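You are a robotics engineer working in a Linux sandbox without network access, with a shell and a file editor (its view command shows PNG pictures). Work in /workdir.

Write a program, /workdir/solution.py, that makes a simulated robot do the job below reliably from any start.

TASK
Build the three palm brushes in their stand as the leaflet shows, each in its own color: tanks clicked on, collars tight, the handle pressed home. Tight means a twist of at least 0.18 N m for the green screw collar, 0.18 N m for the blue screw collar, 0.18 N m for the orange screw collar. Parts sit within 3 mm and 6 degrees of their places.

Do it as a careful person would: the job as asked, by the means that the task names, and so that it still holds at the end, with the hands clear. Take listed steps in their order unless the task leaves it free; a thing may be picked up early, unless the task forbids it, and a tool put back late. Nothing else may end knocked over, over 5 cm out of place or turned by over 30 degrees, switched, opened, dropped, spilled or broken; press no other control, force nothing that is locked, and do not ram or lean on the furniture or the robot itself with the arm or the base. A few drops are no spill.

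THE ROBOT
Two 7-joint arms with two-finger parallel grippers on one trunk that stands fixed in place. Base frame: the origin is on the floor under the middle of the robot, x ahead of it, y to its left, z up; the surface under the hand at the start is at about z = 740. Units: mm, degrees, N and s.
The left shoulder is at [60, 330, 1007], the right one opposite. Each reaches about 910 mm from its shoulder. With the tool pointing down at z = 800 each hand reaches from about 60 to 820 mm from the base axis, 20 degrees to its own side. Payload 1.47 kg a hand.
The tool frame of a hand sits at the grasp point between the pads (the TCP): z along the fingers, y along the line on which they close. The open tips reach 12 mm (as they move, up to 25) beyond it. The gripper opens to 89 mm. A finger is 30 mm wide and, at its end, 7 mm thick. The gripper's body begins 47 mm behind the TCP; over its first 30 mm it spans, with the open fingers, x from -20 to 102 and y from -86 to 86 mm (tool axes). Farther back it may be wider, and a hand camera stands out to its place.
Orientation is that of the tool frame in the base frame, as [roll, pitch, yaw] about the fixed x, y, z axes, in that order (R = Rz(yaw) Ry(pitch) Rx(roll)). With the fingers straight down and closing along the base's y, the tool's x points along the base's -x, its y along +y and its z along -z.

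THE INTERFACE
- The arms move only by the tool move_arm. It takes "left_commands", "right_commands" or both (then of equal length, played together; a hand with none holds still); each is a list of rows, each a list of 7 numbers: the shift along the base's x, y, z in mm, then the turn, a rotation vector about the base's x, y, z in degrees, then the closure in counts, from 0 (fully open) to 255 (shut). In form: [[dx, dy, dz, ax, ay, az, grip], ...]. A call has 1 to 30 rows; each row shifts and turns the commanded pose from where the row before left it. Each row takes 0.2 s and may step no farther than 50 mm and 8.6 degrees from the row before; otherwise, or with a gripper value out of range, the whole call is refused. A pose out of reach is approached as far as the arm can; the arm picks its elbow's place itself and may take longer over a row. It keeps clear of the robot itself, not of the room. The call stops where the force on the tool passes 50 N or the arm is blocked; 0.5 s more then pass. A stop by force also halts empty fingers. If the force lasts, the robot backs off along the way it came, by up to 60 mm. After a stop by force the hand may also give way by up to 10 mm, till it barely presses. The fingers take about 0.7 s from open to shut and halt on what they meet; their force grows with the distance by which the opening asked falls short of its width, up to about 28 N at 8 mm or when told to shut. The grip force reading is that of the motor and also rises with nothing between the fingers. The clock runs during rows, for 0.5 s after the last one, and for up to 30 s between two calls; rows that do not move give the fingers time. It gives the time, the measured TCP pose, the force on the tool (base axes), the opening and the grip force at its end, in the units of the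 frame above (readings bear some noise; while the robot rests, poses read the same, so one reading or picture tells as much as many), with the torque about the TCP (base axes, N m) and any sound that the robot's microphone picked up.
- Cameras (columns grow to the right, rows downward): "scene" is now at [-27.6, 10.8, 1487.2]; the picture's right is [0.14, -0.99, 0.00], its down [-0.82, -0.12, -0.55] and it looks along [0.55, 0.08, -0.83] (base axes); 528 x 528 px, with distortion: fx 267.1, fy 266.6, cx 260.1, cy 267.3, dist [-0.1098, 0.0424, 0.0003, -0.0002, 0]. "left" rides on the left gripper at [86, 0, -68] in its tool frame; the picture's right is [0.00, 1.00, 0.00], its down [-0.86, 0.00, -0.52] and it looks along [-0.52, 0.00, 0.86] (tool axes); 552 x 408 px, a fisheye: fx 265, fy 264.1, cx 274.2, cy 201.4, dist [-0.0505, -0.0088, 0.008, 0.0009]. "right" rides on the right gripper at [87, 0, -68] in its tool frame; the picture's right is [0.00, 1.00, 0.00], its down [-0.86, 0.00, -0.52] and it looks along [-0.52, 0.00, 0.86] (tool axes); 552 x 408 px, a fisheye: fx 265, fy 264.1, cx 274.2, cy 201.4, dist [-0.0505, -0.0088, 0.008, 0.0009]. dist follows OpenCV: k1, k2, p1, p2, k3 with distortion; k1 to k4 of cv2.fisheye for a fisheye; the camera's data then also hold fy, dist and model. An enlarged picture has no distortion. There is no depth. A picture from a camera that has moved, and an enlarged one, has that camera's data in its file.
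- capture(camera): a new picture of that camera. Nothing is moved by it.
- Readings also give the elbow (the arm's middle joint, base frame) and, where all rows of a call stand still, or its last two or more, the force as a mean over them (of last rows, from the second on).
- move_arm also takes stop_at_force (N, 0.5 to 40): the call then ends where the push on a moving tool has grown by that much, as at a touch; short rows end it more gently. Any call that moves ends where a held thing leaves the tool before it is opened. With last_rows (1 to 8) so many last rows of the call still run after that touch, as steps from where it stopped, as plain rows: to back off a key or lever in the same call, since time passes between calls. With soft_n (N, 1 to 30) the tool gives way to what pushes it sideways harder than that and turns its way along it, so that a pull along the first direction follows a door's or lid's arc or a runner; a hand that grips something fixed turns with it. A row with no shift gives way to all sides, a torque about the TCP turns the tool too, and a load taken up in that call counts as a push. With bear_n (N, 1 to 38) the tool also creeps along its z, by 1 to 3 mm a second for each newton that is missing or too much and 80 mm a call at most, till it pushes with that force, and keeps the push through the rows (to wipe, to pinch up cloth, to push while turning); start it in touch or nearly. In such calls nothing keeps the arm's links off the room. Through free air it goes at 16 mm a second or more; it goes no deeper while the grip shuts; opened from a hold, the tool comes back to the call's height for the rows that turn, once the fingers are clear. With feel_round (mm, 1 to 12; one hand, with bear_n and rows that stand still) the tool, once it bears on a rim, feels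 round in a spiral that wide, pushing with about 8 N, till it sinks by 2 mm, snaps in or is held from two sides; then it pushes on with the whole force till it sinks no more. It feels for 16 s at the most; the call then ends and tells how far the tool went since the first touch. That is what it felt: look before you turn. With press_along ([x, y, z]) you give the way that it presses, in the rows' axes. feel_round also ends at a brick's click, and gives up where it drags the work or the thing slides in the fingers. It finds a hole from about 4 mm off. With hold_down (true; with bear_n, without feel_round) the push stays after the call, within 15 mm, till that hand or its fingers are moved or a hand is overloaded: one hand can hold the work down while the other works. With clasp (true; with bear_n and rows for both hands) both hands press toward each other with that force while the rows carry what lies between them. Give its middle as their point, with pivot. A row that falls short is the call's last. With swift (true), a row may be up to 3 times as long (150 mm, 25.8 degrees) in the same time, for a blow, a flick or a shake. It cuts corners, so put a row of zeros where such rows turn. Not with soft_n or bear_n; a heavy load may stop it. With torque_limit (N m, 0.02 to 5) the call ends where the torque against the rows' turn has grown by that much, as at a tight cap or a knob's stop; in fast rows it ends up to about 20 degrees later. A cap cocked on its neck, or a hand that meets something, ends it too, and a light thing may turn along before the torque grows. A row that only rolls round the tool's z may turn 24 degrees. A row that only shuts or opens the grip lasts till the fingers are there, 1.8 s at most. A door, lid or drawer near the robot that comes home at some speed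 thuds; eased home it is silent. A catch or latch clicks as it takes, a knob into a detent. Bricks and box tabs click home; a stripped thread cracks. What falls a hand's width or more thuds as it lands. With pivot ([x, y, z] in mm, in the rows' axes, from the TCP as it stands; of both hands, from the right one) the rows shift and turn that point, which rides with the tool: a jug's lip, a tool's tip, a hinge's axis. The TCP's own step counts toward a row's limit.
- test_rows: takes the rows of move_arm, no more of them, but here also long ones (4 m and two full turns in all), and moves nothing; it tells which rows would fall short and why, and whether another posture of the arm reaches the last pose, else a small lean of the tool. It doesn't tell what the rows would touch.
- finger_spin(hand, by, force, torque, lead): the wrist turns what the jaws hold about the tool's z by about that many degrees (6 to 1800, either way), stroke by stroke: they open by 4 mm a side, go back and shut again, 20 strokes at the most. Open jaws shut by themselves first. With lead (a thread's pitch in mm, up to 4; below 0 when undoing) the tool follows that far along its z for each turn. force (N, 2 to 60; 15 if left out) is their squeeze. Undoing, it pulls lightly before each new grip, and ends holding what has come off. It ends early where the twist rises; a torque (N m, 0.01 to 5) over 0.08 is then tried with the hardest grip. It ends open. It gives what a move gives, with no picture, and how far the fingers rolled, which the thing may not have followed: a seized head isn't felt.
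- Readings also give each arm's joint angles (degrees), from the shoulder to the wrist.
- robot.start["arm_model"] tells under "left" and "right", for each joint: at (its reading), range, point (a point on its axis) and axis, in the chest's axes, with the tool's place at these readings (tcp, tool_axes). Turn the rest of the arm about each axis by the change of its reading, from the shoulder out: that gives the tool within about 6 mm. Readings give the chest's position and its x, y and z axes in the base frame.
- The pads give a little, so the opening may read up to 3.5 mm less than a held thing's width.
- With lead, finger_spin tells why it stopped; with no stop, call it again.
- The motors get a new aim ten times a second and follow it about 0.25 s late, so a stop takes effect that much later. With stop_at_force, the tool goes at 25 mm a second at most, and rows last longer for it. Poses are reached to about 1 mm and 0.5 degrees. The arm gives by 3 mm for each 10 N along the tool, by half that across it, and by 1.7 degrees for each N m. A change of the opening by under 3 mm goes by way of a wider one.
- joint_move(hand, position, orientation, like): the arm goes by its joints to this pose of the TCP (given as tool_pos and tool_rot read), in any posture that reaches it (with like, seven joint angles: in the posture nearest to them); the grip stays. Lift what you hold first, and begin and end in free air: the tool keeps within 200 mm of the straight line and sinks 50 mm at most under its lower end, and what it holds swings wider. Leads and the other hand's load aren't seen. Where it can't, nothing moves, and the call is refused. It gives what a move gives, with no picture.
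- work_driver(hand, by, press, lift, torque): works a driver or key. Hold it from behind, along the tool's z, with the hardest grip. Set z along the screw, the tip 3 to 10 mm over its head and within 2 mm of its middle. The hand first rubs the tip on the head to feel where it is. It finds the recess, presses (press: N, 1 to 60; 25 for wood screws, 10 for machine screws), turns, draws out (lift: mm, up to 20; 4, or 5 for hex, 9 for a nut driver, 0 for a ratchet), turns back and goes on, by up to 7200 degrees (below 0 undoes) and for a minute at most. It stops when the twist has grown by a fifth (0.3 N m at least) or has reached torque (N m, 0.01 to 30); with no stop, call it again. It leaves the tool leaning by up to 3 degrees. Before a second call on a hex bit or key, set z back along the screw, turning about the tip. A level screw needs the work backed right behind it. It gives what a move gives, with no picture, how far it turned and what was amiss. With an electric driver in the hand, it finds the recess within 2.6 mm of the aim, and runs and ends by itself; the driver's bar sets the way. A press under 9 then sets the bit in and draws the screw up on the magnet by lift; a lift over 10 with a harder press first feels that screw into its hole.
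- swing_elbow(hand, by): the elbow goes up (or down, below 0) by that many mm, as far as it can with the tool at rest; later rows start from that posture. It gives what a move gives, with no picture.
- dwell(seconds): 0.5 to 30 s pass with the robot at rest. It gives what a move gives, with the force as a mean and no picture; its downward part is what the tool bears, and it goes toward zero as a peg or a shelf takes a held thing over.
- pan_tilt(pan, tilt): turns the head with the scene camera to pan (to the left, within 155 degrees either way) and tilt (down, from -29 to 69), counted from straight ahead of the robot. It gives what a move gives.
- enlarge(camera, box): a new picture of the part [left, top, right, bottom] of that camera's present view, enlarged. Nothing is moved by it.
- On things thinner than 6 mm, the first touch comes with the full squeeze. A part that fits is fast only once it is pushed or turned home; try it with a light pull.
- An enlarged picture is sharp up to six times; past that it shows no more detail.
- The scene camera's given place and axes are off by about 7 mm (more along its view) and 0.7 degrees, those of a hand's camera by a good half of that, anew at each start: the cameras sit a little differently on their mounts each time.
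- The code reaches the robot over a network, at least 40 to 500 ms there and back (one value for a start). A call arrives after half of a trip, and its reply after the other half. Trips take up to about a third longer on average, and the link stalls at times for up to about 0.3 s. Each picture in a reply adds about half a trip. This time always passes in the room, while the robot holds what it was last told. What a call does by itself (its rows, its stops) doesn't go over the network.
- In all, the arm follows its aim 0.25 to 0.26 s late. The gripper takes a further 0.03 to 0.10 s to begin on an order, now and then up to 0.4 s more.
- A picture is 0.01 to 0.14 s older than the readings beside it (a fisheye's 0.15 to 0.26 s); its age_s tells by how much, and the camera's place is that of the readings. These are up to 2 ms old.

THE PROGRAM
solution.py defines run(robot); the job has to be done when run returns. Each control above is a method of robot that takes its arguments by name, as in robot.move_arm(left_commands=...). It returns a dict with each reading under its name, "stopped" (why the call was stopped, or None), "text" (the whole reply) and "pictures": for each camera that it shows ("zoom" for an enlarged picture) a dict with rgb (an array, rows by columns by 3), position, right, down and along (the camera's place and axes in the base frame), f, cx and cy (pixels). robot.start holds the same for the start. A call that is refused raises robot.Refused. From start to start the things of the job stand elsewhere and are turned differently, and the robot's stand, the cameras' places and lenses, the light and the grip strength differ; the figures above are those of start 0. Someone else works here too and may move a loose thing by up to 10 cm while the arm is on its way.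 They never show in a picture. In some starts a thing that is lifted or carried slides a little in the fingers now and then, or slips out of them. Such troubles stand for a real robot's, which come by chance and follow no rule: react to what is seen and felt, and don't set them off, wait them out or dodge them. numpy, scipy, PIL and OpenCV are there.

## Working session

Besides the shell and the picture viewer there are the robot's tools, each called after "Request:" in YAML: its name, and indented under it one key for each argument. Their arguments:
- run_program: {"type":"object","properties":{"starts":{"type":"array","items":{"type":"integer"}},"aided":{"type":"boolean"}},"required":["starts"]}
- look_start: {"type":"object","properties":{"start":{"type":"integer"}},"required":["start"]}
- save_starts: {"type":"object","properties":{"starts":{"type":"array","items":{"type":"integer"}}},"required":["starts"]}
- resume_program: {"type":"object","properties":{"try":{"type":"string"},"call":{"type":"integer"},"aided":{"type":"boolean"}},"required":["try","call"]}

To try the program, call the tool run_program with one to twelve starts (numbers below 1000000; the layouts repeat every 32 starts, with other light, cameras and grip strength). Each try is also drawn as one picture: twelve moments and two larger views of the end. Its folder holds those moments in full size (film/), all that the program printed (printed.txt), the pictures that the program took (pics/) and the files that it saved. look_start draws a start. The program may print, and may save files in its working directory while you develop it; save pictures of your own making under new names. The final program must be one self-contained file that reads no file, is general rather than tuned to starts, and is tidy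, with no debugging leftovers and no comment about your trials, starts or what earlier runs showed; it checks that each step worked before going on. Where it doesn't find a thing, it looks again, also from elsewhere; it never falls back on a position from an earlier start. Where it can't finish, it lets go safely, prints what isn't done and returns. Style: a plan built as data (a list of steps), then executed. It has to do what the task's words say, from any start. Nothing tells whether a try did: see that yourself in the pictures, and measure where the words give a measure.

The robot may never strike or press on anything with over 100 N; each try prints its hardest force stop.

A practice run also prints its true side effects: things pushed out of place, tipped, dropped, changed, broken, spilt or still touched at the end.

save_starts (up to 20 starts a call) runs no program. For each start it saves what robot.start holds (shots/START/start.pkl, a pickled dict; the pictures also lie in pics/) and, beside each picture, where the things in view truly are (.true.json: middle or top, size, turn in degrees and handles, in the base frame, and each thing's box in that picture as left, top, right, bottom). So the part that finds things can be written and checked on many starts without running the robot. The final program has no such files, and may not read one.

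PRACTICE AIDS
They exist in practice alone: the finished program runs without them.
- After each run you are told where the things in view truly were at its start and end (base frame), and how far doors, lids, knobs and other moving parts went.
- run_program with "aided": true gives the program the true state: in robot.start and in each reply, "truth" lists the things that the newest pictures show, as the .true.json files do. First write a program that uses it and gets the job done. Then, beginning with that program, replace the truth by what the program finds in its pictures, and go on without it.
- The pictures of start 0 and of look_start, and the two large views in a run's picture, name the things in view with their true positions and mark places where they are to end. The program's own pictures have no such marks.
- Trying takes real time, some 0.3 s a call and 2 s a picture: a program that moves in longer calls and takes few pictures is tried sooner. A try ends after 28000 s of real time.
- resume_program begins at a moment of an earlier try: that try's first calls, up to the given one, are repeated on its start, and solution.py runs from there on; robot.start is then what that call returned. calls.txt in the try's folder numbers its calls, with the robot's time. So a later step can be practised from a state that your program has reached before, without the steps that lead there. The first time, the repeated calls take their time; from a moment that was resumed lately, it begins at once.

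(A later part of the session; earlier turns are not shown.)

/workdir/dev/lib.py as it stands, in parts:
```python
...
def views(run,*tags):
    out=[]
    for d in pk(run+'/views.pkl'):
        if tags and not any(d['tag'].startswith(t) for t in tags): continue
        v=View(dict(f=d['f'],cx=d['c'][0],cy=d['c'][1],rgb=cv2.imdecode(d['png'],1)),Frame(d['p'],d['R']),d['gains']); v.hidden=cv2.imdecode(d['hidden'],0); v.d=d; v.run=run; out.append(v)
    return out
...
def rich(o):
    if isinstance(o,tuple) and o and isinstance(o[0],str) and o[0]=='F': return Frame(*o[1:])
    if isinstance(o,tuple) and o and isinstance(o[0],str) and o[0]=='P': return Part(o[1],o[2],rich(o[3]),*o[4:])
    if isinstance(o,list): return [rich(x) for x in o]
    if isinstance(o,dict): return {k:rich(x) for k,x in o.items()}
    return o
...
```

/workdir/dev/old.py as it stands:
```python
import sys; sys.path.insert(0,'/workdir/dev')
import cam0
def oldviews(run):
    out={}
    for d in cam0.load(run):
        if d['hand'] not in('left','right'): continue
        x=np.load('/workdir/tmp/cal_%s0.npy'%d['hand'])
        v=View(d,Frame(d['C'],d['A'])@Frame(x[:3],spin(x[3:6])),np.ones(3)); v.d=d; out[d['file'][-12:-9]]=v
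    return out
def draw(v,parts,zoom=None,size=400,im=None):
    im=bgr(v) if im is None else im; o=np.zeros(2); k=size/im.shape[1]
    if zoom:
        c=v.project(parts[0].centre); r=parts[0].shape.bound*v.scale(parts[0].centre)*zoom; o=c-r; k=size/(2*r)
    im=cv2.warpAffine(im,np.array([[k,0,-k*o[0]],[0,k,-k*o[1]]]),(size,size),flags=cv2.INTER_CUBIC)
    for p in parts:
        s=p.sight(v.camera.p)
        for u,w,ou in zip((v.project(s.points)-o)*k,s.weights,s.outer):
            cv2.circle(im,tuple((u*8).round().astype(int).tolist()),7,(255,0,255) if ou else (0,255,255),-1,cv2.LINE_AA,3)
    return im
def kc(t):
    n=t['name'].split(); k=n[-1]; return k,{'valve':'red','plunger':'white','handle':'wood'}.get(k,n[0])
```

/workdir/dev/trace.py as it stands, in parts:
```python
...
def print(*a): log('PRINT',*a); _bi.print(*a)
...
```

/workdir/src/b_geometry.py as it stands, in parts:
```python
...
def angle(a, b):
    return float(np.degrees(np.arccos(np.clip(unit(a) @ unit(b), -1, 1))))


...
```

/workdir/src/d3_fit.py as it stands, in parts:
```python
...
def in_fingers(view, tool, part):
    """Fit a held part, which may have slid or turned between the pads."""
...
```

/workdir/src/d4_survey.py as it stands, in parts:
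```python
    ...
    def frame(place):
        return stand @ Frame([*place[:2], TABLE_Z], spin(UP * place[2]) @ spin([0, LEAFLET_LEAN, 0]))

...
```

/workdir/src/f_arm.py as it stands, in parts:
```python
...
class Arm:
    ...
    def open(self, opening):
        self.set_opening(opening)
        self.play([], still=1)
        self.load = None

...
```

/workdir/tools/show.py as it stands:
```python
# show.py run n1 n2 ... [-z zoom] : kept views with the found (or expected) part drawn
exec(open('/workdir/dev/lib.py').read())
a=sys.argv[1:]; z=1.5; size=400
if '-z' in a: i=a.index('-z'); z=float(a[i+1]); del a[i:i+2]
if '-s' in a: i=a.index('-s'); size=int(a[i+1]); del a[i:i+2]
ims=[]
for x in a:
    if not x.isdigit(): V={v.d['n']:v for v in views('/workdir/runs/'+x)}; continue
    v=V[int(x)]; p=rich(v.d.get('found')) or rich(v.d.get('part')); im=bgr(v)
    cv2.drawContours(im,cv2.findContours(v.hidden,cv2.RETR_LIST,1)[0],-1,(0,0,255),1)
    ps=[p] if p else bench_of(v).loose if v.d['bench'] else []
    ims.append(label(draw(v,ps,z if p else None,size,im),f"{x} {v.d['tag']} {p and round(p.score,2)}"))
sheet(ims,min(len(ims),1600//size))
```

```bash
cd /workdir && cat dev/heldstat.py dev/lib.py dev/trace.py dev/hook.py tools/lg.sh; cat src/d4_survey.py
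```

```text
exec(open('/workdir/dev/lib.py').read())
from collections import defaultdict
def tr(v,p):
    T=[t for t in v.d['truth'] or [] if kc(t)==(p.kind,p.color)]
    t=min(T,key=lambda t:norm(p.centre-t['centre']),default=None)
    return t if t and norm(p.centre-t['centre'])<15 else None
D=float(sys.argv[1])
S=defaultdict(list)
for run in sys.argv[2:]:
    for v in views('/workdir/runs/'+run,'held'):
        seat=rich(v.d['part']); k=int(D*v.scale(seat.centre))
        v.hidden=cv2.dilate(v.hidden,np.ones((1,2*k+1)))
        tool=rich(v.d['tool']); p=in_fingers(v,tool,seat); t=tr(v,p)
        if t and (run,v.d['n'])!=('020_start0',345):
            e=(p.centre-t['centre'])@tool.R; S[p.kind].append([p.score*10,*e,*((seat.centre-t['centre'])@tool.R)])
            if norm(e)>1.5: print(run,v.d['n'],p,e,round(p.score,2))
for k in sorted(S):
    a=np.array(S[k]); print(k,len(a),'mean',a.mean(0),'sd',a.std(0),'min score',a[:,0].min().round(1))
import glob,pickle,sys,time
for _f in sorted(glob.glob('/workdir/src/*.py')): exec(compile(open(_f).read(),_f,'exec'))
np.set_printoptions(precision=1,suppress=True,linewidth=200)
def pk(f):
    out=[]
    with open(f,'rb') as h:
        while True:
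            try: out.append(pickle.load(h))
            except EOFError: return out
def views(run,*tags):
    out=[]
    for d in pk(run+'/views.pkl'):
        if tags and not any(d['tag'].startswith(t) for t in tags): continue
        v=View(dict(f=d['f'],cx=d['c'][0],cy=d['c'][1],rgb=cv2.imdecode(d['png'],1)),Frame(d['p'],d['R']),d['gains']); v.hidden=cv2.imdecode(d['hidden'],0); v.d=d; v.run=run; out.append(v)
    return out
def bgr(v): return np.ascontiguousarray(np.clip(v.raw*(v.gains/v.gains.min()),0,255).astype(np.uint8)[...,::-1])
def label(im,s,y=12):
    cv2.putText(im,s,(3,y),0,.42,(0,0,0),3); cv2.putText(im,s,(3,y),0,.42,(0,255,255),1); return im
def sheet(ims,cols,f='/workdir/tmp/m.png'):
    ims=list(ims); ims+=[np.zeros_like(ims[0])]*(-len(ims)%cols)
    cv2.imwrite(f,np.vstack([np.hstack(ims[i:i+cols]) for i in range(0,len(ims),cols)]))
exec(open('/workdir/dev/old.py').read())
def picview(f,gains=np.ones(3)):
    import json
    d=json.load(open(f[:-4]+'.json')); d['rgb']=cv2.imread(f)[...,::-1]; return View(d,Eye.given(d),gains)
def rich(o):
    if isinstance(o,tuple) and o and isinstance(o[0],str) and o[0]=='F': return Frame(*o[1:])
    if isinstance(o,tuple) and o and isinstance(o[0],str) and o[0]=='P': return Part(o[1],o[2],rich(o[3]),*o[4:])
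    if isinstance(o,list): return [rich(x) for x in o]
    if isinstance(o,dict): return {k:rich(x) for k,x in o.items()}
    return o
def bench_of(v):
    b=Bench(None,None,None); vars(b).update(rich(v.d['bench'])); b.stand=Stand(b.stand); return b
class Replay:
    class Refused(Exception): pass
    def test_rows(s,**k): return dict(text='')
def job_at(run,n):
    run='/workdir/runs/'+run; r=Replay(); r.start=pickle.load(open(run+'/first.pkl','rb')); job=Job(r)
    st=rich([s for k,s in pk(run+'/states.pkl') if k<=n][-1]); job.scout.bench=Bench(None,None,None); vars(job.bench).update(st['bench']); job.bench.stand=Stand(job.bench.stand)
    job.link.readings=[c['r'] for c in pk(run+'/calls.pkl') if c['n']<=n and 'left_tool_pos' in c['r']][-1]
    for a in job.arms: a.aim=a.tool
    for e,x in zip([a.eye for a in job.arms]+[job.scout.head],st['eyes']): e.correction,e.offset,e.gains=x
    return job

# ---- dev trace
import os as _os
_TRUTH={}
def _plain(o):
    if isinstance(o,Frame): return ('F',o.p,o.R)
    if isinstance(o,Part): return ('P',o.kind,o.color,_plain(o.frame),float(o.score),o.shows_from)
    if isinstance(o,list): return [_plain(x) for x in o]
    if isinstance(o,dict): return {k:_plain(x) for k,x in o.items()}
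    return o
def _rich(o):
    if isinstance(o,tuple) and o and isinstance(o[0],str) and o[0]=='F': return Frame(*o[1:])
    if isinstance(o,tuple) and o and isinstance(o[0],str) and o[0]=='P': return Part(o[1],o[2],_rich(o[3]),*o[4:])
    if isinstance(o,list): return [_rich(x) for x in o]
    if isinstance(o,dict): return {k:_rich(x) for k,x in o.items()}
    return o
def _kc(t):
    n=t['name'].split(); k=n[-1]; return k,{'valve':'red','plunger':'white','handle':'wood'}.get(k,n[0])
def _d(p):
    if p is None: return 'None'
    s=f"{p} {p.score:.2f} [{p.centre[0]:.1f} {p.centre[1]:.1f} {p.centre[2]:.1f}] t{p.tilt:.1f}"
    T=[t for t in _TRUTH.get('last') or [] if _kc(t)==(p.kind,p.color)]
    if T:
        t=min(T,key=lambda t:norm(p.centre-t['centre'])); e=p.centre-t['centre']; s+=f" (err {e[0]:.1f} {e[1]:.1f} {e[2]:.1f} t{t['tilt']})"
    return s
_c2=Link.__call__
def _c3(self,control,**k):
    r=_c2(self,control,**k)
    if 'truth' in r: _TRUTH['last']=r['truth']
    return r
Link.__call__=_c3
def print(*a): log('PRINT',*a); _bi.print(*a)
_LAST=[]
_look=Eye.look
def _l(self,*a): v=_look(self,*a); v.n=_LINK[0].n; _LAST.append(v); return v
Eye.look=_l
def _flush(tag,**extra):
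    for v in _LAST:
        with open('views.pkl','ab') as f:
            _pk.dump(dict(n=v.n,tag=tag,png=cv2.imencode('.png',v.raw)[1],f=v.f,c=v.centre,p=v.camera.p,R=v.camera.R,gains=v.gains,hidden=cv2.imencode('.png',v.hidden)[1],truth=_TRUTH.get('last'),bench=_JOB[0].bench and _plain(vars(_JOB[0].bench)),**_plain(extra)),f)
    _LAST.clear()
def _wrap(owner,name,after):
    f=getattr(owner,name) if owner else globals()[name]
    def w(*a,**k):
        t=_tm.process_time()
        try: r=f(*a,**k)
        except Trouble as e: after(None,*a); raise
        after(r,*a); return r
    setattr(owner,name,w) if owner else globals().__setitem__(name,w)
_wrap(Scout,'examine',lambda r,s,arm,p,*_:(log(' examine',arm.side,_d(r),'moved',r and norm(r.centre-p.centre),r and angle(r.frame.axis,p.frame.axis)),_flush('examine',part=p,found=r)))
_wrap(Scout,'seated',lambda r,s,v,p,*_:(log(' seated',bool(r),_d(_TRUTH['track']),'off',_TRUTH['track'].centre-p.centre,'free',_TRUTH['fit'].centre[2]-p.centre[2],_TRUTH['fit'].tilt),_flush('seated',part=p,found=_TRUTH['track'])))
_wrap(Scout,'find_askew',lambda r,s,seat:(log(' askew',r,r and _d(s.bench.loose[-1])),_flush('askew',part=seat)))
_wrap(None,'fit',lambda r,*a:_TRUTH.update(fit=r))
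_wrap(None,'track',lambda r,*a:_TRUTH.update(track=r))
_wrap(None,'in_fingers',lambda r,v,tool,p:(log(' held',_d(r),'slid',(r.centre-p.centre)@tool.R,swing(p.frame.axis,r.frame.axis)@tool.R),_flush('held',part=p,found=r,tool=tool)))
_wrap(Scout,'calibrate',lambda r,s,side:(log(' cal',s.bench.stand.p,s.bench.stand.yaw),_flush('cal')))
_wrap(Scout,'find_stand',lambda r,s:_flush('stand'))
_wrap(Scout,'calibrate_head',lambda r,s:_flush('calhead'))
_wrap(Scout,'add_missing',lambda r,s,*a:(r and log(' found',len(r),'missing',s.bench.missing()),_flush('survey')))
_wrap(Scout,'survey',lambda r,s,*a:log(' survey','; '.join(_d(p) for p in s.bench.loose if p.tilt>5 or p.score<.7)))
_wrap(Job,'grip',lambda r,s,p,g:log(' grip',g.arm.side,f"lean {angle(g.tool.axis,-UP):.0f} skew {angle(g.tool.axis,-p.frame.axis):.0f} cost {g.cost:.0f} w {g.arm.opening} f {g.arm.reading('gripper_force')}"))
_wrap(Job,'insert',lambda r,s,arm,tool,fe:log(' insert',fe and 'feel' or '',r,arm.tool.p-tool.p,'F',arm.force,f"lean {angle(tool.axis,-UP):.0f}"))
_wrap(Job,'set_down',lambda r,s,arm,tool:log(' set_down',r,arm.tool.p-tool.p,'F',arm.force,f"lean {angle(tool.axis,-UP):.0f}"))
_wrap(Job,'set_aside',lambda r,s,arm:log(' set_aside',arm.tool.p))
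_wrap(Scout,'follow_stand',lambda r,s:(log(' stand',_TRUTH['track'].score,_TRUTH['track'].frame.p,_TRUTH['track'].frame.yaw,'using',s.bench.stand.p,'home',s.bench.stand.home.p),_flush('follow',found=_TRUTH['track'])))
_wrap(Job,'hold_tank',lambda r,s,arm,tool:log(' hold',arm.side,arm.opening,arm.joints,arm.force))
_wrap(Arm,'roll',lambda r,a,by,*_:by<0 and log(' roll',by,a.tool.p,a.force,a.twist,a.joints,[(t['centre'][2],t['yaw'],t['tilt']) for t in _TRUTH.get('last') or [] if norm(a.tool.p-t['centre'])<50 and _kc(t)[0] in('collar','tank')]))
_JOB=[]
def _save(job,name):
    st=dict(bench=job.bench and vars(job.bench),mirages=job.scout.mirages,name=name,done=[str(s) for s in job.done],eyes=[[e.correction,e.offset,e.gains] for e in [a.eye for a in job.arms]+[job.scout.head]],arms=[[a.aim,a.closure,a.load,a.mount] for a in job.arms])

    with open('states.pkl','ab') as f: _pk.dump((getattr(job.link,'n',0),_plain(st)),f)
_init=Job.__init__
def _i(self,robot):
    st=None
    if robot.start['clock']>0:
        run,n=open('/workdir/dev/resume.txt').read().split(); first=_pk.load(open(f'/workdir/runs/{run}/first.pkl','rb')); robot.start['pictures']=first['pictures']
        with open(f'/workdir/runs/{run}/states.pkl','rb') as h:
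            while not st or st[0]!=int(n): st=_pk.load(h)
        st=_rich(st[1])
    _pk.dump(dict(robot.start),open('first.pkl','wb'))
    _init(self,robot); _JOB.append(self); _LINK.append(self.link)
    if st:
        self.link.n=int(n); self.scout.bench=Bench(None,None,None); vars(self.bench).update(st['bench']); self.bench.clicked={b:True for k,b in st['bench']['built'] if k=='tank'}; self.bench.stand=Stand(self.bench.stand); self.scout.mirages=st['mirages']; self.done={s for s in PLAN if str(s) in st['done']}
        for e,x in zip([a.eye for a in self.arms]+[self.scout.head],st['eyes']): e.correction,e.offset,e.gains=x
        for a,x in zip(self.arms,st['arms']): a.aim,a.closure,a.load,a.mount=x
Job.__init__=_i
_do=Job.do
def _d2(self,step):
    log('STEP',str(step),f'cpu {_tm.process_time():.0f}'); _save(self,str(step)); return _do(self,step)
Job.do=_d2


# ---- dev hook
import pickle as _pk, time as _tm, builtins as _bi, traceback as _tb
_T0=_tm.time(); _LINK=[]
def log(*a):
    with open('out.txt','a') as f, np.printoptions(precision=1,suppress=True,linewidth=200):
        l=_LINK[0] if _LINK else None
        _bi.print(f"#{getattr(l,'n',0)} {l.readings['clock'] if l else 0:.0f}s/{_tm.time()-_T0:.0f}",*[round(float(x),2) if isinstance(x,(float,np.floating)) else x for x in a],file=f)
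_call=Link.__call__
def _logged(self,control,**k):
    if not _LINK: _LINK.append(self)
    t=_tm.time(); r=_call(self,control,**k); self.n=getattr(self,'n',0)+1
    with open('calls.pkl','ab') as f: _pk.dump(dict(n=self.n,name=control,args=k,dt=_tm.time()-t,t=t-_T0,r={a:b for a,b in r.items() if a!='pictures'}),f)
    ex=[l for l in r['text'].split('\n') if l.startswith('heard') or 'out of reach' in l or 'fall short' in l]
    if r['stopped'] and 'as was asked' not in r['stopped']: ex.append(r['stopped'])
    if ex: log('   !',ex)
    return r
Link.__call__=_logged
def keep(view,tag,**extra):
    n=_LINK[0].n
    with open('views.pkl','ab') as f:
        _pk.dump(dict(n=n,tag=tag,png=cv2.imencode('.png',view.raw)[1],f=view.f,c=view.centre,p=view.camera.p,R=view.camera.R,gains=view.gains,hidden=cv2.imencode('.png',view.hidden)[1],truth=_LINK[0].readings.get('truth'),**extra),f)
#!/bin/bash
grep -v -E "seated False|askew False| stand 0|STEP|survey | cal |would fall|PRINT carry|slipped out" /workdir/runs/$1/out.txt | sed -E 's/ [0-9]+s\/[0-9]+//' | awk -v a=${2:-0} -v b=${3:-99999} '{n=substr($1,2)+0; if(n>=a&&n<=b)print}' | cut -c1-${4:-130}
# ------------------------------------------------------------------ finding things

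# Grades for the score of a fit; the lowest is enough for a part that is seen where it was expected.
CONFIRMED, SEEN, LIKELY, SURE = 0.42, 0.48, 0.58, 0.72


def leaflet_in(view, stand):
    """The leaflet's frame: origin in the middle of its foot, y along the foot, z up its face."""
    width, height = LEAFLET_SIZE
    foot, side = np.linspace(-0.47, 0.47, 24) * width, np.linspace(0.04, 0.45, 8) * height
    rim = vec(*[(0, y, 0) for y in foot], *[(0, s * width / 2, z) for s in (-1, 1) for z in side])
    inward = vec(*[(0, 0, 1) for _ in foot], *[(0, -s, 0) for s in (-1, 1) for _ in side])
    pale = view.rgb.min(axis=2)

    def frame(place):
        return stand @ Frame([*place[:2], TABLE_Z], spin(UP * place[2]) @ spin([0, LEAFLET_LEAN, 0]))

    def contrast(place, gap):
        inside, outside = (sample(pale, view.project(frame(place).out(rim + s * inward))) for s in (gap, -gap))
        return np.clip((inside - outside) / (inside + outside + 0.02), -0.25, 0.25).mean()

    best = vec(230, 0, 0)
    for step, counts in ((16, (7, 18, 6)), (6, (3, 3, 3)), (2.5, (2, 2, 2))):
        places = itertools.product(*(range(-count, count + 1) for count in counts))
        best = max((best + vec(*place) * step * [1, 1, 0.25] for place in places),
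                   key=lambda place: contrast(place, step))
    return frame(best) if contrast(best, 4) > 0.1 else None


def clues(view, paint, stand):
    """From 0 to 1, where in the picture it is worth searching for a part with this paint."""
    rows, columns = view.hidden.shape
    points = view.hit(np.mgrid[:columns, :rows].T, BOARD_Z + 8)
    off_table, off_board = (beyond(stand, points, surface) for surface in (TABLE, BOARD))
    found = view.paint(paint) * (off_table < 15) * (view.hidden == 0)
    if paint in TABLE_PAINTS:   # on the table only sharp edges tell
        sharp = cv2.erode(found, np.ones((7, 7))) * ramp(view.gradient[0] - view.grain - 0.03, 0.02)
        found = found * np.maximum(cv2.dilate(sharp * (off_table < -18), np.ones((9, 9))), off_board < -15)
    if paint == "white":        # only small bright patches tell
        size = int(26 * view.scale(points[rows // 2, columns // 2]))
        value = view.hsv[2]
        ground = cv2.morphologyEx(value, cv2.MORPH_OPEN, np.ones((size, size)))
        found = found * ramp(value / (ground + 0.01) - 1.2, 0.2)
    return found.astype(np.float32)


def parts_in(views, wanted, stand):
    """The wanted parts, given as pairs of kind and color, as far as the views show them."""
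    models = [Part(kind, color, None) for kind, color in sorted(set(wanted))]
    paints = sorted({model.paint for model in models}, key=lambda paint: ("pale" in paint, paint))
    found = []
    for paint, view in itertools.product(paints, views):
        alike = [model for model in models if model.paint == paint]
        scale = view.scale(view.hit(vec(*view.hidden.shape[::-1]) / 2, BOARD_Z))
        radius = int(0.6 * scale * min(model.shape.radius for model in alike)) + 1
        left = clues(view, paint, stand)
        for _ in range(8):
            for part in found:
                if part.score > SURE:
                    cover(left, view.project(part.corners), 0, 3)
            _, most, _, pixel = cv2.minMaxLoc(cv2.GaussianBlur(left, (0, 0), radius))
            if most < 0.25:
                break
            cv2.circle(left, pixel, 2 * radius, 0, -1)
            found += [search(view, model.kind, model.color, vec(*pixel), stand) for model in alike]
    return sort_out([part for part in found if part.score > SEEN], wanted)


def sort_out(sightings, wanted):
    """The best sightings: no more of a part than are wanted, and no two in one place."""
    wanted, parts = list(wanted), []
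    for part in sorted(sightings, key=lambda part: -part.score):
        if (part.kind, part.color) in wanted and not any(part.overlaps(other) for other in parts):
            wanted.remove((part.kind, part.color))
            parts.append(part)
    return parts
```

```bash
cd /workdir && cat > dev/heldstat.py <<'E'
exec(open('/workdir/dev/lib.py').read())
from collections import defaultdict
def tr(v,p):
    T=[t for t in v.d['truth'] or [] if kc(t)==(p.kind,p.color)]
    t=min(T,key=lambda t:norm(p.centre-t['centre']),default=None)
    return t if t and norm(p.centre-t['centre'])<15 else None
S=defaultdict(list)
for run in sys.argv[1:]:
    for v in views('/workdir/runs/'+run,'held'):
        seat=rich(v.d['part'])
        tool=rich(v.d['tool']); p=in_fingers(v,tool,seat); t=tr(v,p)
        if t and (run,v.d['n'])!=('020_start0',345):
            e=(p.centre-t['centre'])@tool.R; S[p.kind].append([p.score*10,*e,*((seat.centre-t['centre'])@tool.R)])
            if norm(e)>1.5 or abs(p.tilt-t['tilt'])>3: print(run,v.d['n'],p,e,'prior',(seat.centre-t['centre'])@tool.R,round(p.score,2),'tilt',round(p.tilt,1),round(seat.tilt,1),t['tilt'],'view',round(angle(v.camera.p-p.centre,p.frame.axis)))
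for k in sorted(S):
    a=np.array(S[k]); print(k,len(a),'mean',a.mean(0),'sd',a.std(0),'min score',a[:,0].min().round(1))
E
(python3 dev/heldstat.py 021_start0 021_start11 021_start39 021_start8 022_start0 022_start10 022_start11 > tmp/h1.txt 2>&1 &) ; python3 dev/heldstat.py  022_start13 022_start3 022_start5 023_start1 023_start2 023_start4 023_start6 023_start9 > tmp/h2.txt 2>&1; sleep 10; cat tmp/h1.txt tmp/h2.txt
```

```text
022_start13 461 orange button [ 0.8  0.2 -1.3] prior [ 1.3  0.3 -0.8] 0.37 tilt 1.0 0.3 0 view 63
022_start3 225 green tank [ 0.5  0.6 -1.5] prior [-0.9  0.6 -0.2] 0.63 tilt 178.1 179.9 179 view 168
022_start3 268 green tank [1.2 0.2 1.2] prior [ 0.2 -0.2 -0.4] 0.66 tilt 0.4 0.1 1 view 79
022_start5 188 red valve [-1.7  0.1  1.1] prior [-0.4  0.5 -0.6] 0.66 tilt 0.7 0.1 1 view 42
022_start5 208 red valve [-2.1  0.1  1.7] prior [-0.2  0.3  0.3] 0.64 tilt 0.7 0.3 1 view 42
022_start5 214 red valve [-0.9  0.4  2. ] prior [-1.2  0.3  1.7] 0.65 tilt 0.4 0.4 0 view 42
022_start5 217 red valve [-0.9  0.2  2. ] prior [-0.8  0.5  2.1] 0.66 tilt 0.4 0.4 0 view 42
023_start1 412 red valve [-1.5  0.4  0.6] prior [-0.4  0.2 -1.2] 0.81 tilt 0.6 0.1 1 view 51
023_start1 421 red valve [-1.8 -0.1  0.4] prior [-1.9  0.3  0.3] 0.8 tilt 0.2 0.2 0 view 52
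023_start1 424 red valve [-1.3 -0.1  1. ] prior [-1.1 -0.4  1.2] 0.81 tilt 0.3 0.2 0 view 52
023_start6 350 red valve [-1.5  0.4  1.3] prior [-1.8  0.3  1. ] 0.78 tilt 0.4 0.2 1 view 78
023_start9 451 red valve [ 2.7 -0.3 -4.5] prior [ 0.5 -0.4 -0.8] 0.59 tilt 5.6 0.0 0 view 4
button 9 mean [ 4.6  0.4 -0.  -0.3  0.5 -0.1 -0.3] sd [0.5 0.4 0.3 0.5 0.4 0.3 0.5] min score 3.7
collar 8 mean [ 6.5 -0.5  0.1  0.3 -0.4  0.   0.4] sd [0.5 0.7 0.3 0.4 0.6 0.2 0.9] min score 5.3
head 18 mean [ 6.8 -0.2  0.3 -0.  -0.2  0.1 -0.1] sd [0.5 0.4 0.4 0.4 0.6 0.4 0.6] min score 5.2
plunger 15 mean [ 6.2 -0.1  0.1 -0.1 -0.   0.  -0.3] sd [1.  0.4 0.2 0.3 0.3 0.3 0.6] min score 4.6
tank 9 mean [ 6.   0.5  0.3 -0.3  0.3  0.2 -0.2] sd [0.3 0.3 0.3 0.7 0.5 0.4 0.2] min score 5.5
valve 40 mean [ 6.8 -0.4  0.2  0.2 -0.2  0.1  0.2] sd [0.6 0.9 0.3 1.  0.7 0.4 0.9] min score 5.6
```

```bash
cd /workdir && cat tmp/h1.txt; tools/lg.sh 022_start5 170 235 190; tools/lg.sh 023_start1 395 440 190;  tools/lg.sh 023_start9 435 480 190
```

```text
#171  held red valve 0.66 [560.3 80.9 834.6] t0.3 (err 0.3 -0.1 0.6 t1) slid [-0.  -0.3  0. ] [-0.  -0.1 -0. ]
#175    ! ['stopped in row 3 (left hand): it sank and bears again, or is held from two sides; the commanded pose is now the measured one']
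#175  insert feel True [ 0.1 -0.2 -2.5] F [ 0.  -0.1  0.4] lean 2
#178  seated True red valve 0.92 [559.0 80.8 793.0] t0.7 (err 0.0 -0.2 0.0 t0) off [-0.5  0.1  0. ] free 0.6 1.27
#181  examine left red valve 0.94 [651.9 -54.8 763.0] t0.0 (err -0.1 0.2 -0.0 t0) moved 0.64 0.02
#185  grip left lean 0 skew 0 cost 32 w 13.8 f 27.1
#188  held red valve 0.66 [557.5 -4.2 832.9] t0.7 (err -1.5 0.8 -1.1 t1) slid [-1.3 -0.4  1.7] [0.8 0.1 0. ]
#195  insert  True [-0.2  0.6 -0.2] F [0.1 0.5 0.7] lean 1
#198  seated True red valve 0.93 [559.1 -5.4 793.0] t0.4 (err 0.1 -0.4 0.0 t0) off [ 0.4 -0.5  0. ] free 0.92 1.19
#201  examine left red valve 0.97 [396.0 182.9 763.0] t0.0 (err 0.0 -0.1 -0.0 t0) moved 0.71 0.03
#205  grip left lean 0 skew 0 cost 20 w 13.8 f 27.0
#208  held red valve 0.64 [556.2 -90.1 834.3] t0.7 (err -1.8 0.9 -1.7 t1) slid [-1.9 -0.2  1.3] [0.8 0.4 0. ]
#212  insert  False [ 1.1 -0.4  4.1] F [-1.9  0.9  5.2] lean 1
#214  held red valve 0.65 [558.0 -90.9 833.0] t0.4 (err -1.0 0.1 -2.0 t0) slid [0.4 0.  0.3] [-0.  0.  0.]
#217  held red valve 0.66 [558.1 -90.8 835.0] t0.4 (err -0.9 0.2 -2.0 t0) slid [-0.1 -0.3 -0.1] [0. 0. 0.]
#221  insert feel True [-0.2  0.1  0.9] F [0.4 0.2 0.7] lean 1
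#224  seated True red valve 0.86 [559.5 -91.7 793.0] t0.5 (err 0.5 0.3 0.0 t0) off [ 0.8 -1.1  0. ] free 0.22 0.72
#227  examine left green tank 0.75 [713.9 53.2 763.7] t90.7 (err -0.1 0.2 -0.3 t90) moved 0.56 1.35
#232  grip left lean 15 skew 90 cost 234 w 46.7 f 26.5
#235  held green tank 0.56 [572.6 215.5 803.5] t90.2 (err 0.6 -0.5 0.5 t89) slid [ 0.   0.1 -0.1] [-0.   0.1  0.2]
#400  seated True green head 0.84 [507.8 182.0 780.1] t0.2 (err -0.2 -0.0 0.1 t0) off [-0.1  0.2  0.1] free 0.06 0.21
#403  examine left red valve 0.94 [295.7 354.1 751.0] t0.0 (err -0.3 0.1 -0.0 t0) moved 0.09 0.01
#409  grip left lean 15 skew 15 cost 35 w 13.7 f 27.5
#412  held red valve 0.81 [507.4 184.0 829.9] t0.6 (err -1.6 0.0 -0.1 t1) slid [-1.1  0.1  1.7] [ 0.6  0.3 -0.2]
#419  insert  False [ 1.3 -0.   4.7] F [0.1 0.5 0.2] lean 15
#421  held red valve 0.80 [508.3 182.5 833.1] t0.2 (err -1.7 0.5 0.1 t0) slid [ 0.2 -0.4  0.1] [ 0.   0.1 -0. ]
#424  held red valve 0.81 [507.6 182.5 834.3] t0.3 (err -1.4 0.5 -0.7 t0) slid [-0.2  0.3 -0.2] [-0.   0.1  0. ]
#430  insert feel True [-0.   0.2  0.8] F [0.2 0.  0.3] lean 16
#433  seated True red valve 0.94 [508.7 182.0 793.0] t0.5 (err -1.3 0.0 0.0 t0) off [0.9 0.  0. ] free 0.92 0.88
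#438  found 2 missing []
#441  examine right red valve 0.90 [412.1 178.7 758.9] t89.6 (err -0.9 -0.3 -0.1 t90) moved 0.85 1.0
#448  grip right lean 60 skew 30 cost 192 w 13.4 f 27.5
#451  held red valve 0.59 [613.8 176.2 794.3] t5.6 (err -0.2 0.2 5.3 t0) slid [ 2.1  0.1 -3.8] [-0.2 -5.5 -0.1]
#451 PRINT put in the valve of the green brush: there is no place for the red valve
#459  set_aside [574.9 158.  839.1]
```

```bash
cd /workdir && cat tmp/h1.txt; grep -E " held| grip" runs/022_start5/out.txt | sed -E 's/ [0-9]+s\/[0-9]+//' | cut -c1-150 | head -40; python3 tools/show.py 022_start5 188 208 023_start1 412 023_start9 451 -s 480
```

```text
#101  grip left lean 0 skew 0 cost 17 w 53.6 f 27.3
#104  held green head 0.68 [558.8 82.3 818.5] t0.6 (err -0.2 0.3 0.5 t0) slid [-0.1 -0.  -0. ] [-0.1  0.4  0. ]
#119  grip left lean 0 skew 0 cost 19 w 53.8 f 26.5
#122  held blue head 0.66 [558.4 -3.9 818.3] t0.4 (err 0.4 0.1 0.3 t0) slid [-0.   0.3  0.1] [ 0.1  0.2 -0. ]
#137  grip left lean 0 skew 0 cost 16 w 53.1 f 26.9
#140  held orange head 0.70 [557.2 -89.6 819.0] t0.6 (err 0.2 -0.6 -0.0 t0) slid [-0.6  0.1 -0.5] [0.2 0.3 0. ]
#159  grip left lean 0 skew 0 cost 36 w 14.1 f 27.3
#162  held red valve 0.64 [559.3 81.3 836.0] t0.6 (err 0.3 0.3 -0.0 t1) slid [-0.4  0.1 -0.3] [ 0.3 -0.6  0. ]
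#168  held red valve 0.66 [560.2 80.6 834.6] t0.4 (err 0.2 -0.4 0.6 t1) slid [0.1 0.1 0.2] [ 0.2 -0.5  0. ]
#171  held red valve 0.66 [560.3 80.9 834.6] t0.3 (err 0.3 -0.1 0.6 t1) slid [-0.  -0.3  0. ] [-0.  -0.1 -0. ]
#175    ! ['stopped in row 3 (left hand): it sank and bears again, or is held from two sides; the commanded pose is now the measured one']
#185  grip left lean 0 skew 0 cost 32 w 13.8 f 27.1
#188  held red valve 0.66 [557.5 -4.2 832.9] t0.7 (err -1.5 0.8 -1.1 t1) slid [-1.3 -0.4  1.7] [0.8 0.1 0. ]
#205  grip left lean 0 skew 0 cost 20 w 13.8 f 27.0
#208  held red valve 0.64 [556.2 -90.1 834.3] t0.7 (err -1.8 0.9 -1.7 t1) slid [-1.9 -0.2  1.3] [0.8 0.4 0. ]
#214  held red valve 0.65 [558.0 -90.9 833.0] t0.4 (err -1.0 0.1 -2.0 t0) slid [0.4 0.  0.3] [-0.  0.  0.]
#217  held red valve 0.66 [558.1 -90.8 835.0] t0.4 (err -0.9 0.2 -2.0 t0) slid [-0.1 -0.3 -0.1] [0. 0. 0.]
#232  grip left lean 15 skew 90 cost 234 w 46.7 f 26.5
#235  held green tank 0.56 [572.6 215.5 803.5] t90.2 (err 0.6 -0.5 0.5 t89) slid [ 0.   0.1 -0.1] [-0.   0.1  0.2]
#252  grip left lean 57 skew 35 cost 56 w 46.7 f 26.3
#255  held green tank 0.60 [560.4 79.5 849.8] t1.2 (err 0.4 -0.5 -0.2 t1) slid [0.3 0.  0.2] [-0.1  1.2  0.1]
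#275  grip left lean 0 skew 0 cost 12 w 46.9 f 26.9
#278  held blue tank 0.57 [558.4 -5.3 849.6] t0.1 (err 0.4 -0.3 0.6 t0) slid [-0.  -0.1 -0.1] [-0.1  0.4  0. ]
#294  grip left lean 0 skew 0 cost 14 w 46.4 f 27.2
#297  held orange tank 0.47 [558.6 -89.2 849.7] t1.2 slid [0.1 0.3 0.1] [-0.   1.2 -0. ]
#316  grip left lean 0 skew 0 cost 18 w 17.5 f 27.3
#319  held white plunger 0.56 [560.7 82.7 882.9] t0.6 (err -0.3 -0.3 -0.1 t1) slid [ 0.1 -0.2  0.1] [0.5 0.  0. ]
#326  held white plunger 0.58 [558.2 82.6 882.0] t0.5 (err 0.2 -0.4 -0.0 t0) slid [-0.1 -0.  -0. ] [0.1 0.1 0. ]
#329  held white plunger 0.58 [558.1 82.6 882.0] t0.5 (err 0.1 -0.4 -0.0 t0) slid [-0.   0.1 -0. ] [0. 0. 0.]
#334    ! ['stopped in row 3 (left hand): it sank and bears again, or is held from two sides; the commanded pose is now the measured one']
#344  grip left lean 0 skew 0 cost 20 w 17.9 f 27.0
#347  held white plunger 0.53 [560.4 -6.2 882.5] t0.4 (err 0.4 -0.2 1.5 t1) slid [0.3 0.2 0.3] [-0.2 -0.3 -0. ]
#367  grip right lean 0 skew 0 cost 20 w 18.2 f 26.8
#370  held white plunger 0.57 [561.0 -89.8 884.6] t0.5 (err 0.0 0.2 -0.4 t1) slid [0.3 0.2 0.3] [-0.5 -0.1  0. ]
#386  grip right lean 0 skew 0 cost 18 w 25.7 f 27.2
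#389  held green button 0.41 [560.1 81.9 883.5] t0.2 (err 0.1 0.9 -0.5 t0) slid [-0.  -0.1  0. ] [ 0.1  0.3 -0. ]
#404  grip right lean 8 skew 15 cost 31 w 25.7 f 26.8
#407  held blue button 0.43 [560.0 -5.1 882.8] t0.5 (err -0.0 -0.1 -0.2 t2) slid [-0.1 -0.2 -0.1] [ 0.2 -0.3 -0. ]
#423  grip right lean 0 skew 0 cost 26 w 25.5 f 26.5
#426  held orange button 0.45 [560.2 -92.7 881.9] t0.2 (err 1.2 0.3 -0.1 t0) slid [0.4 0.3 0.4] [ 0.   0.4 -0. ]
```

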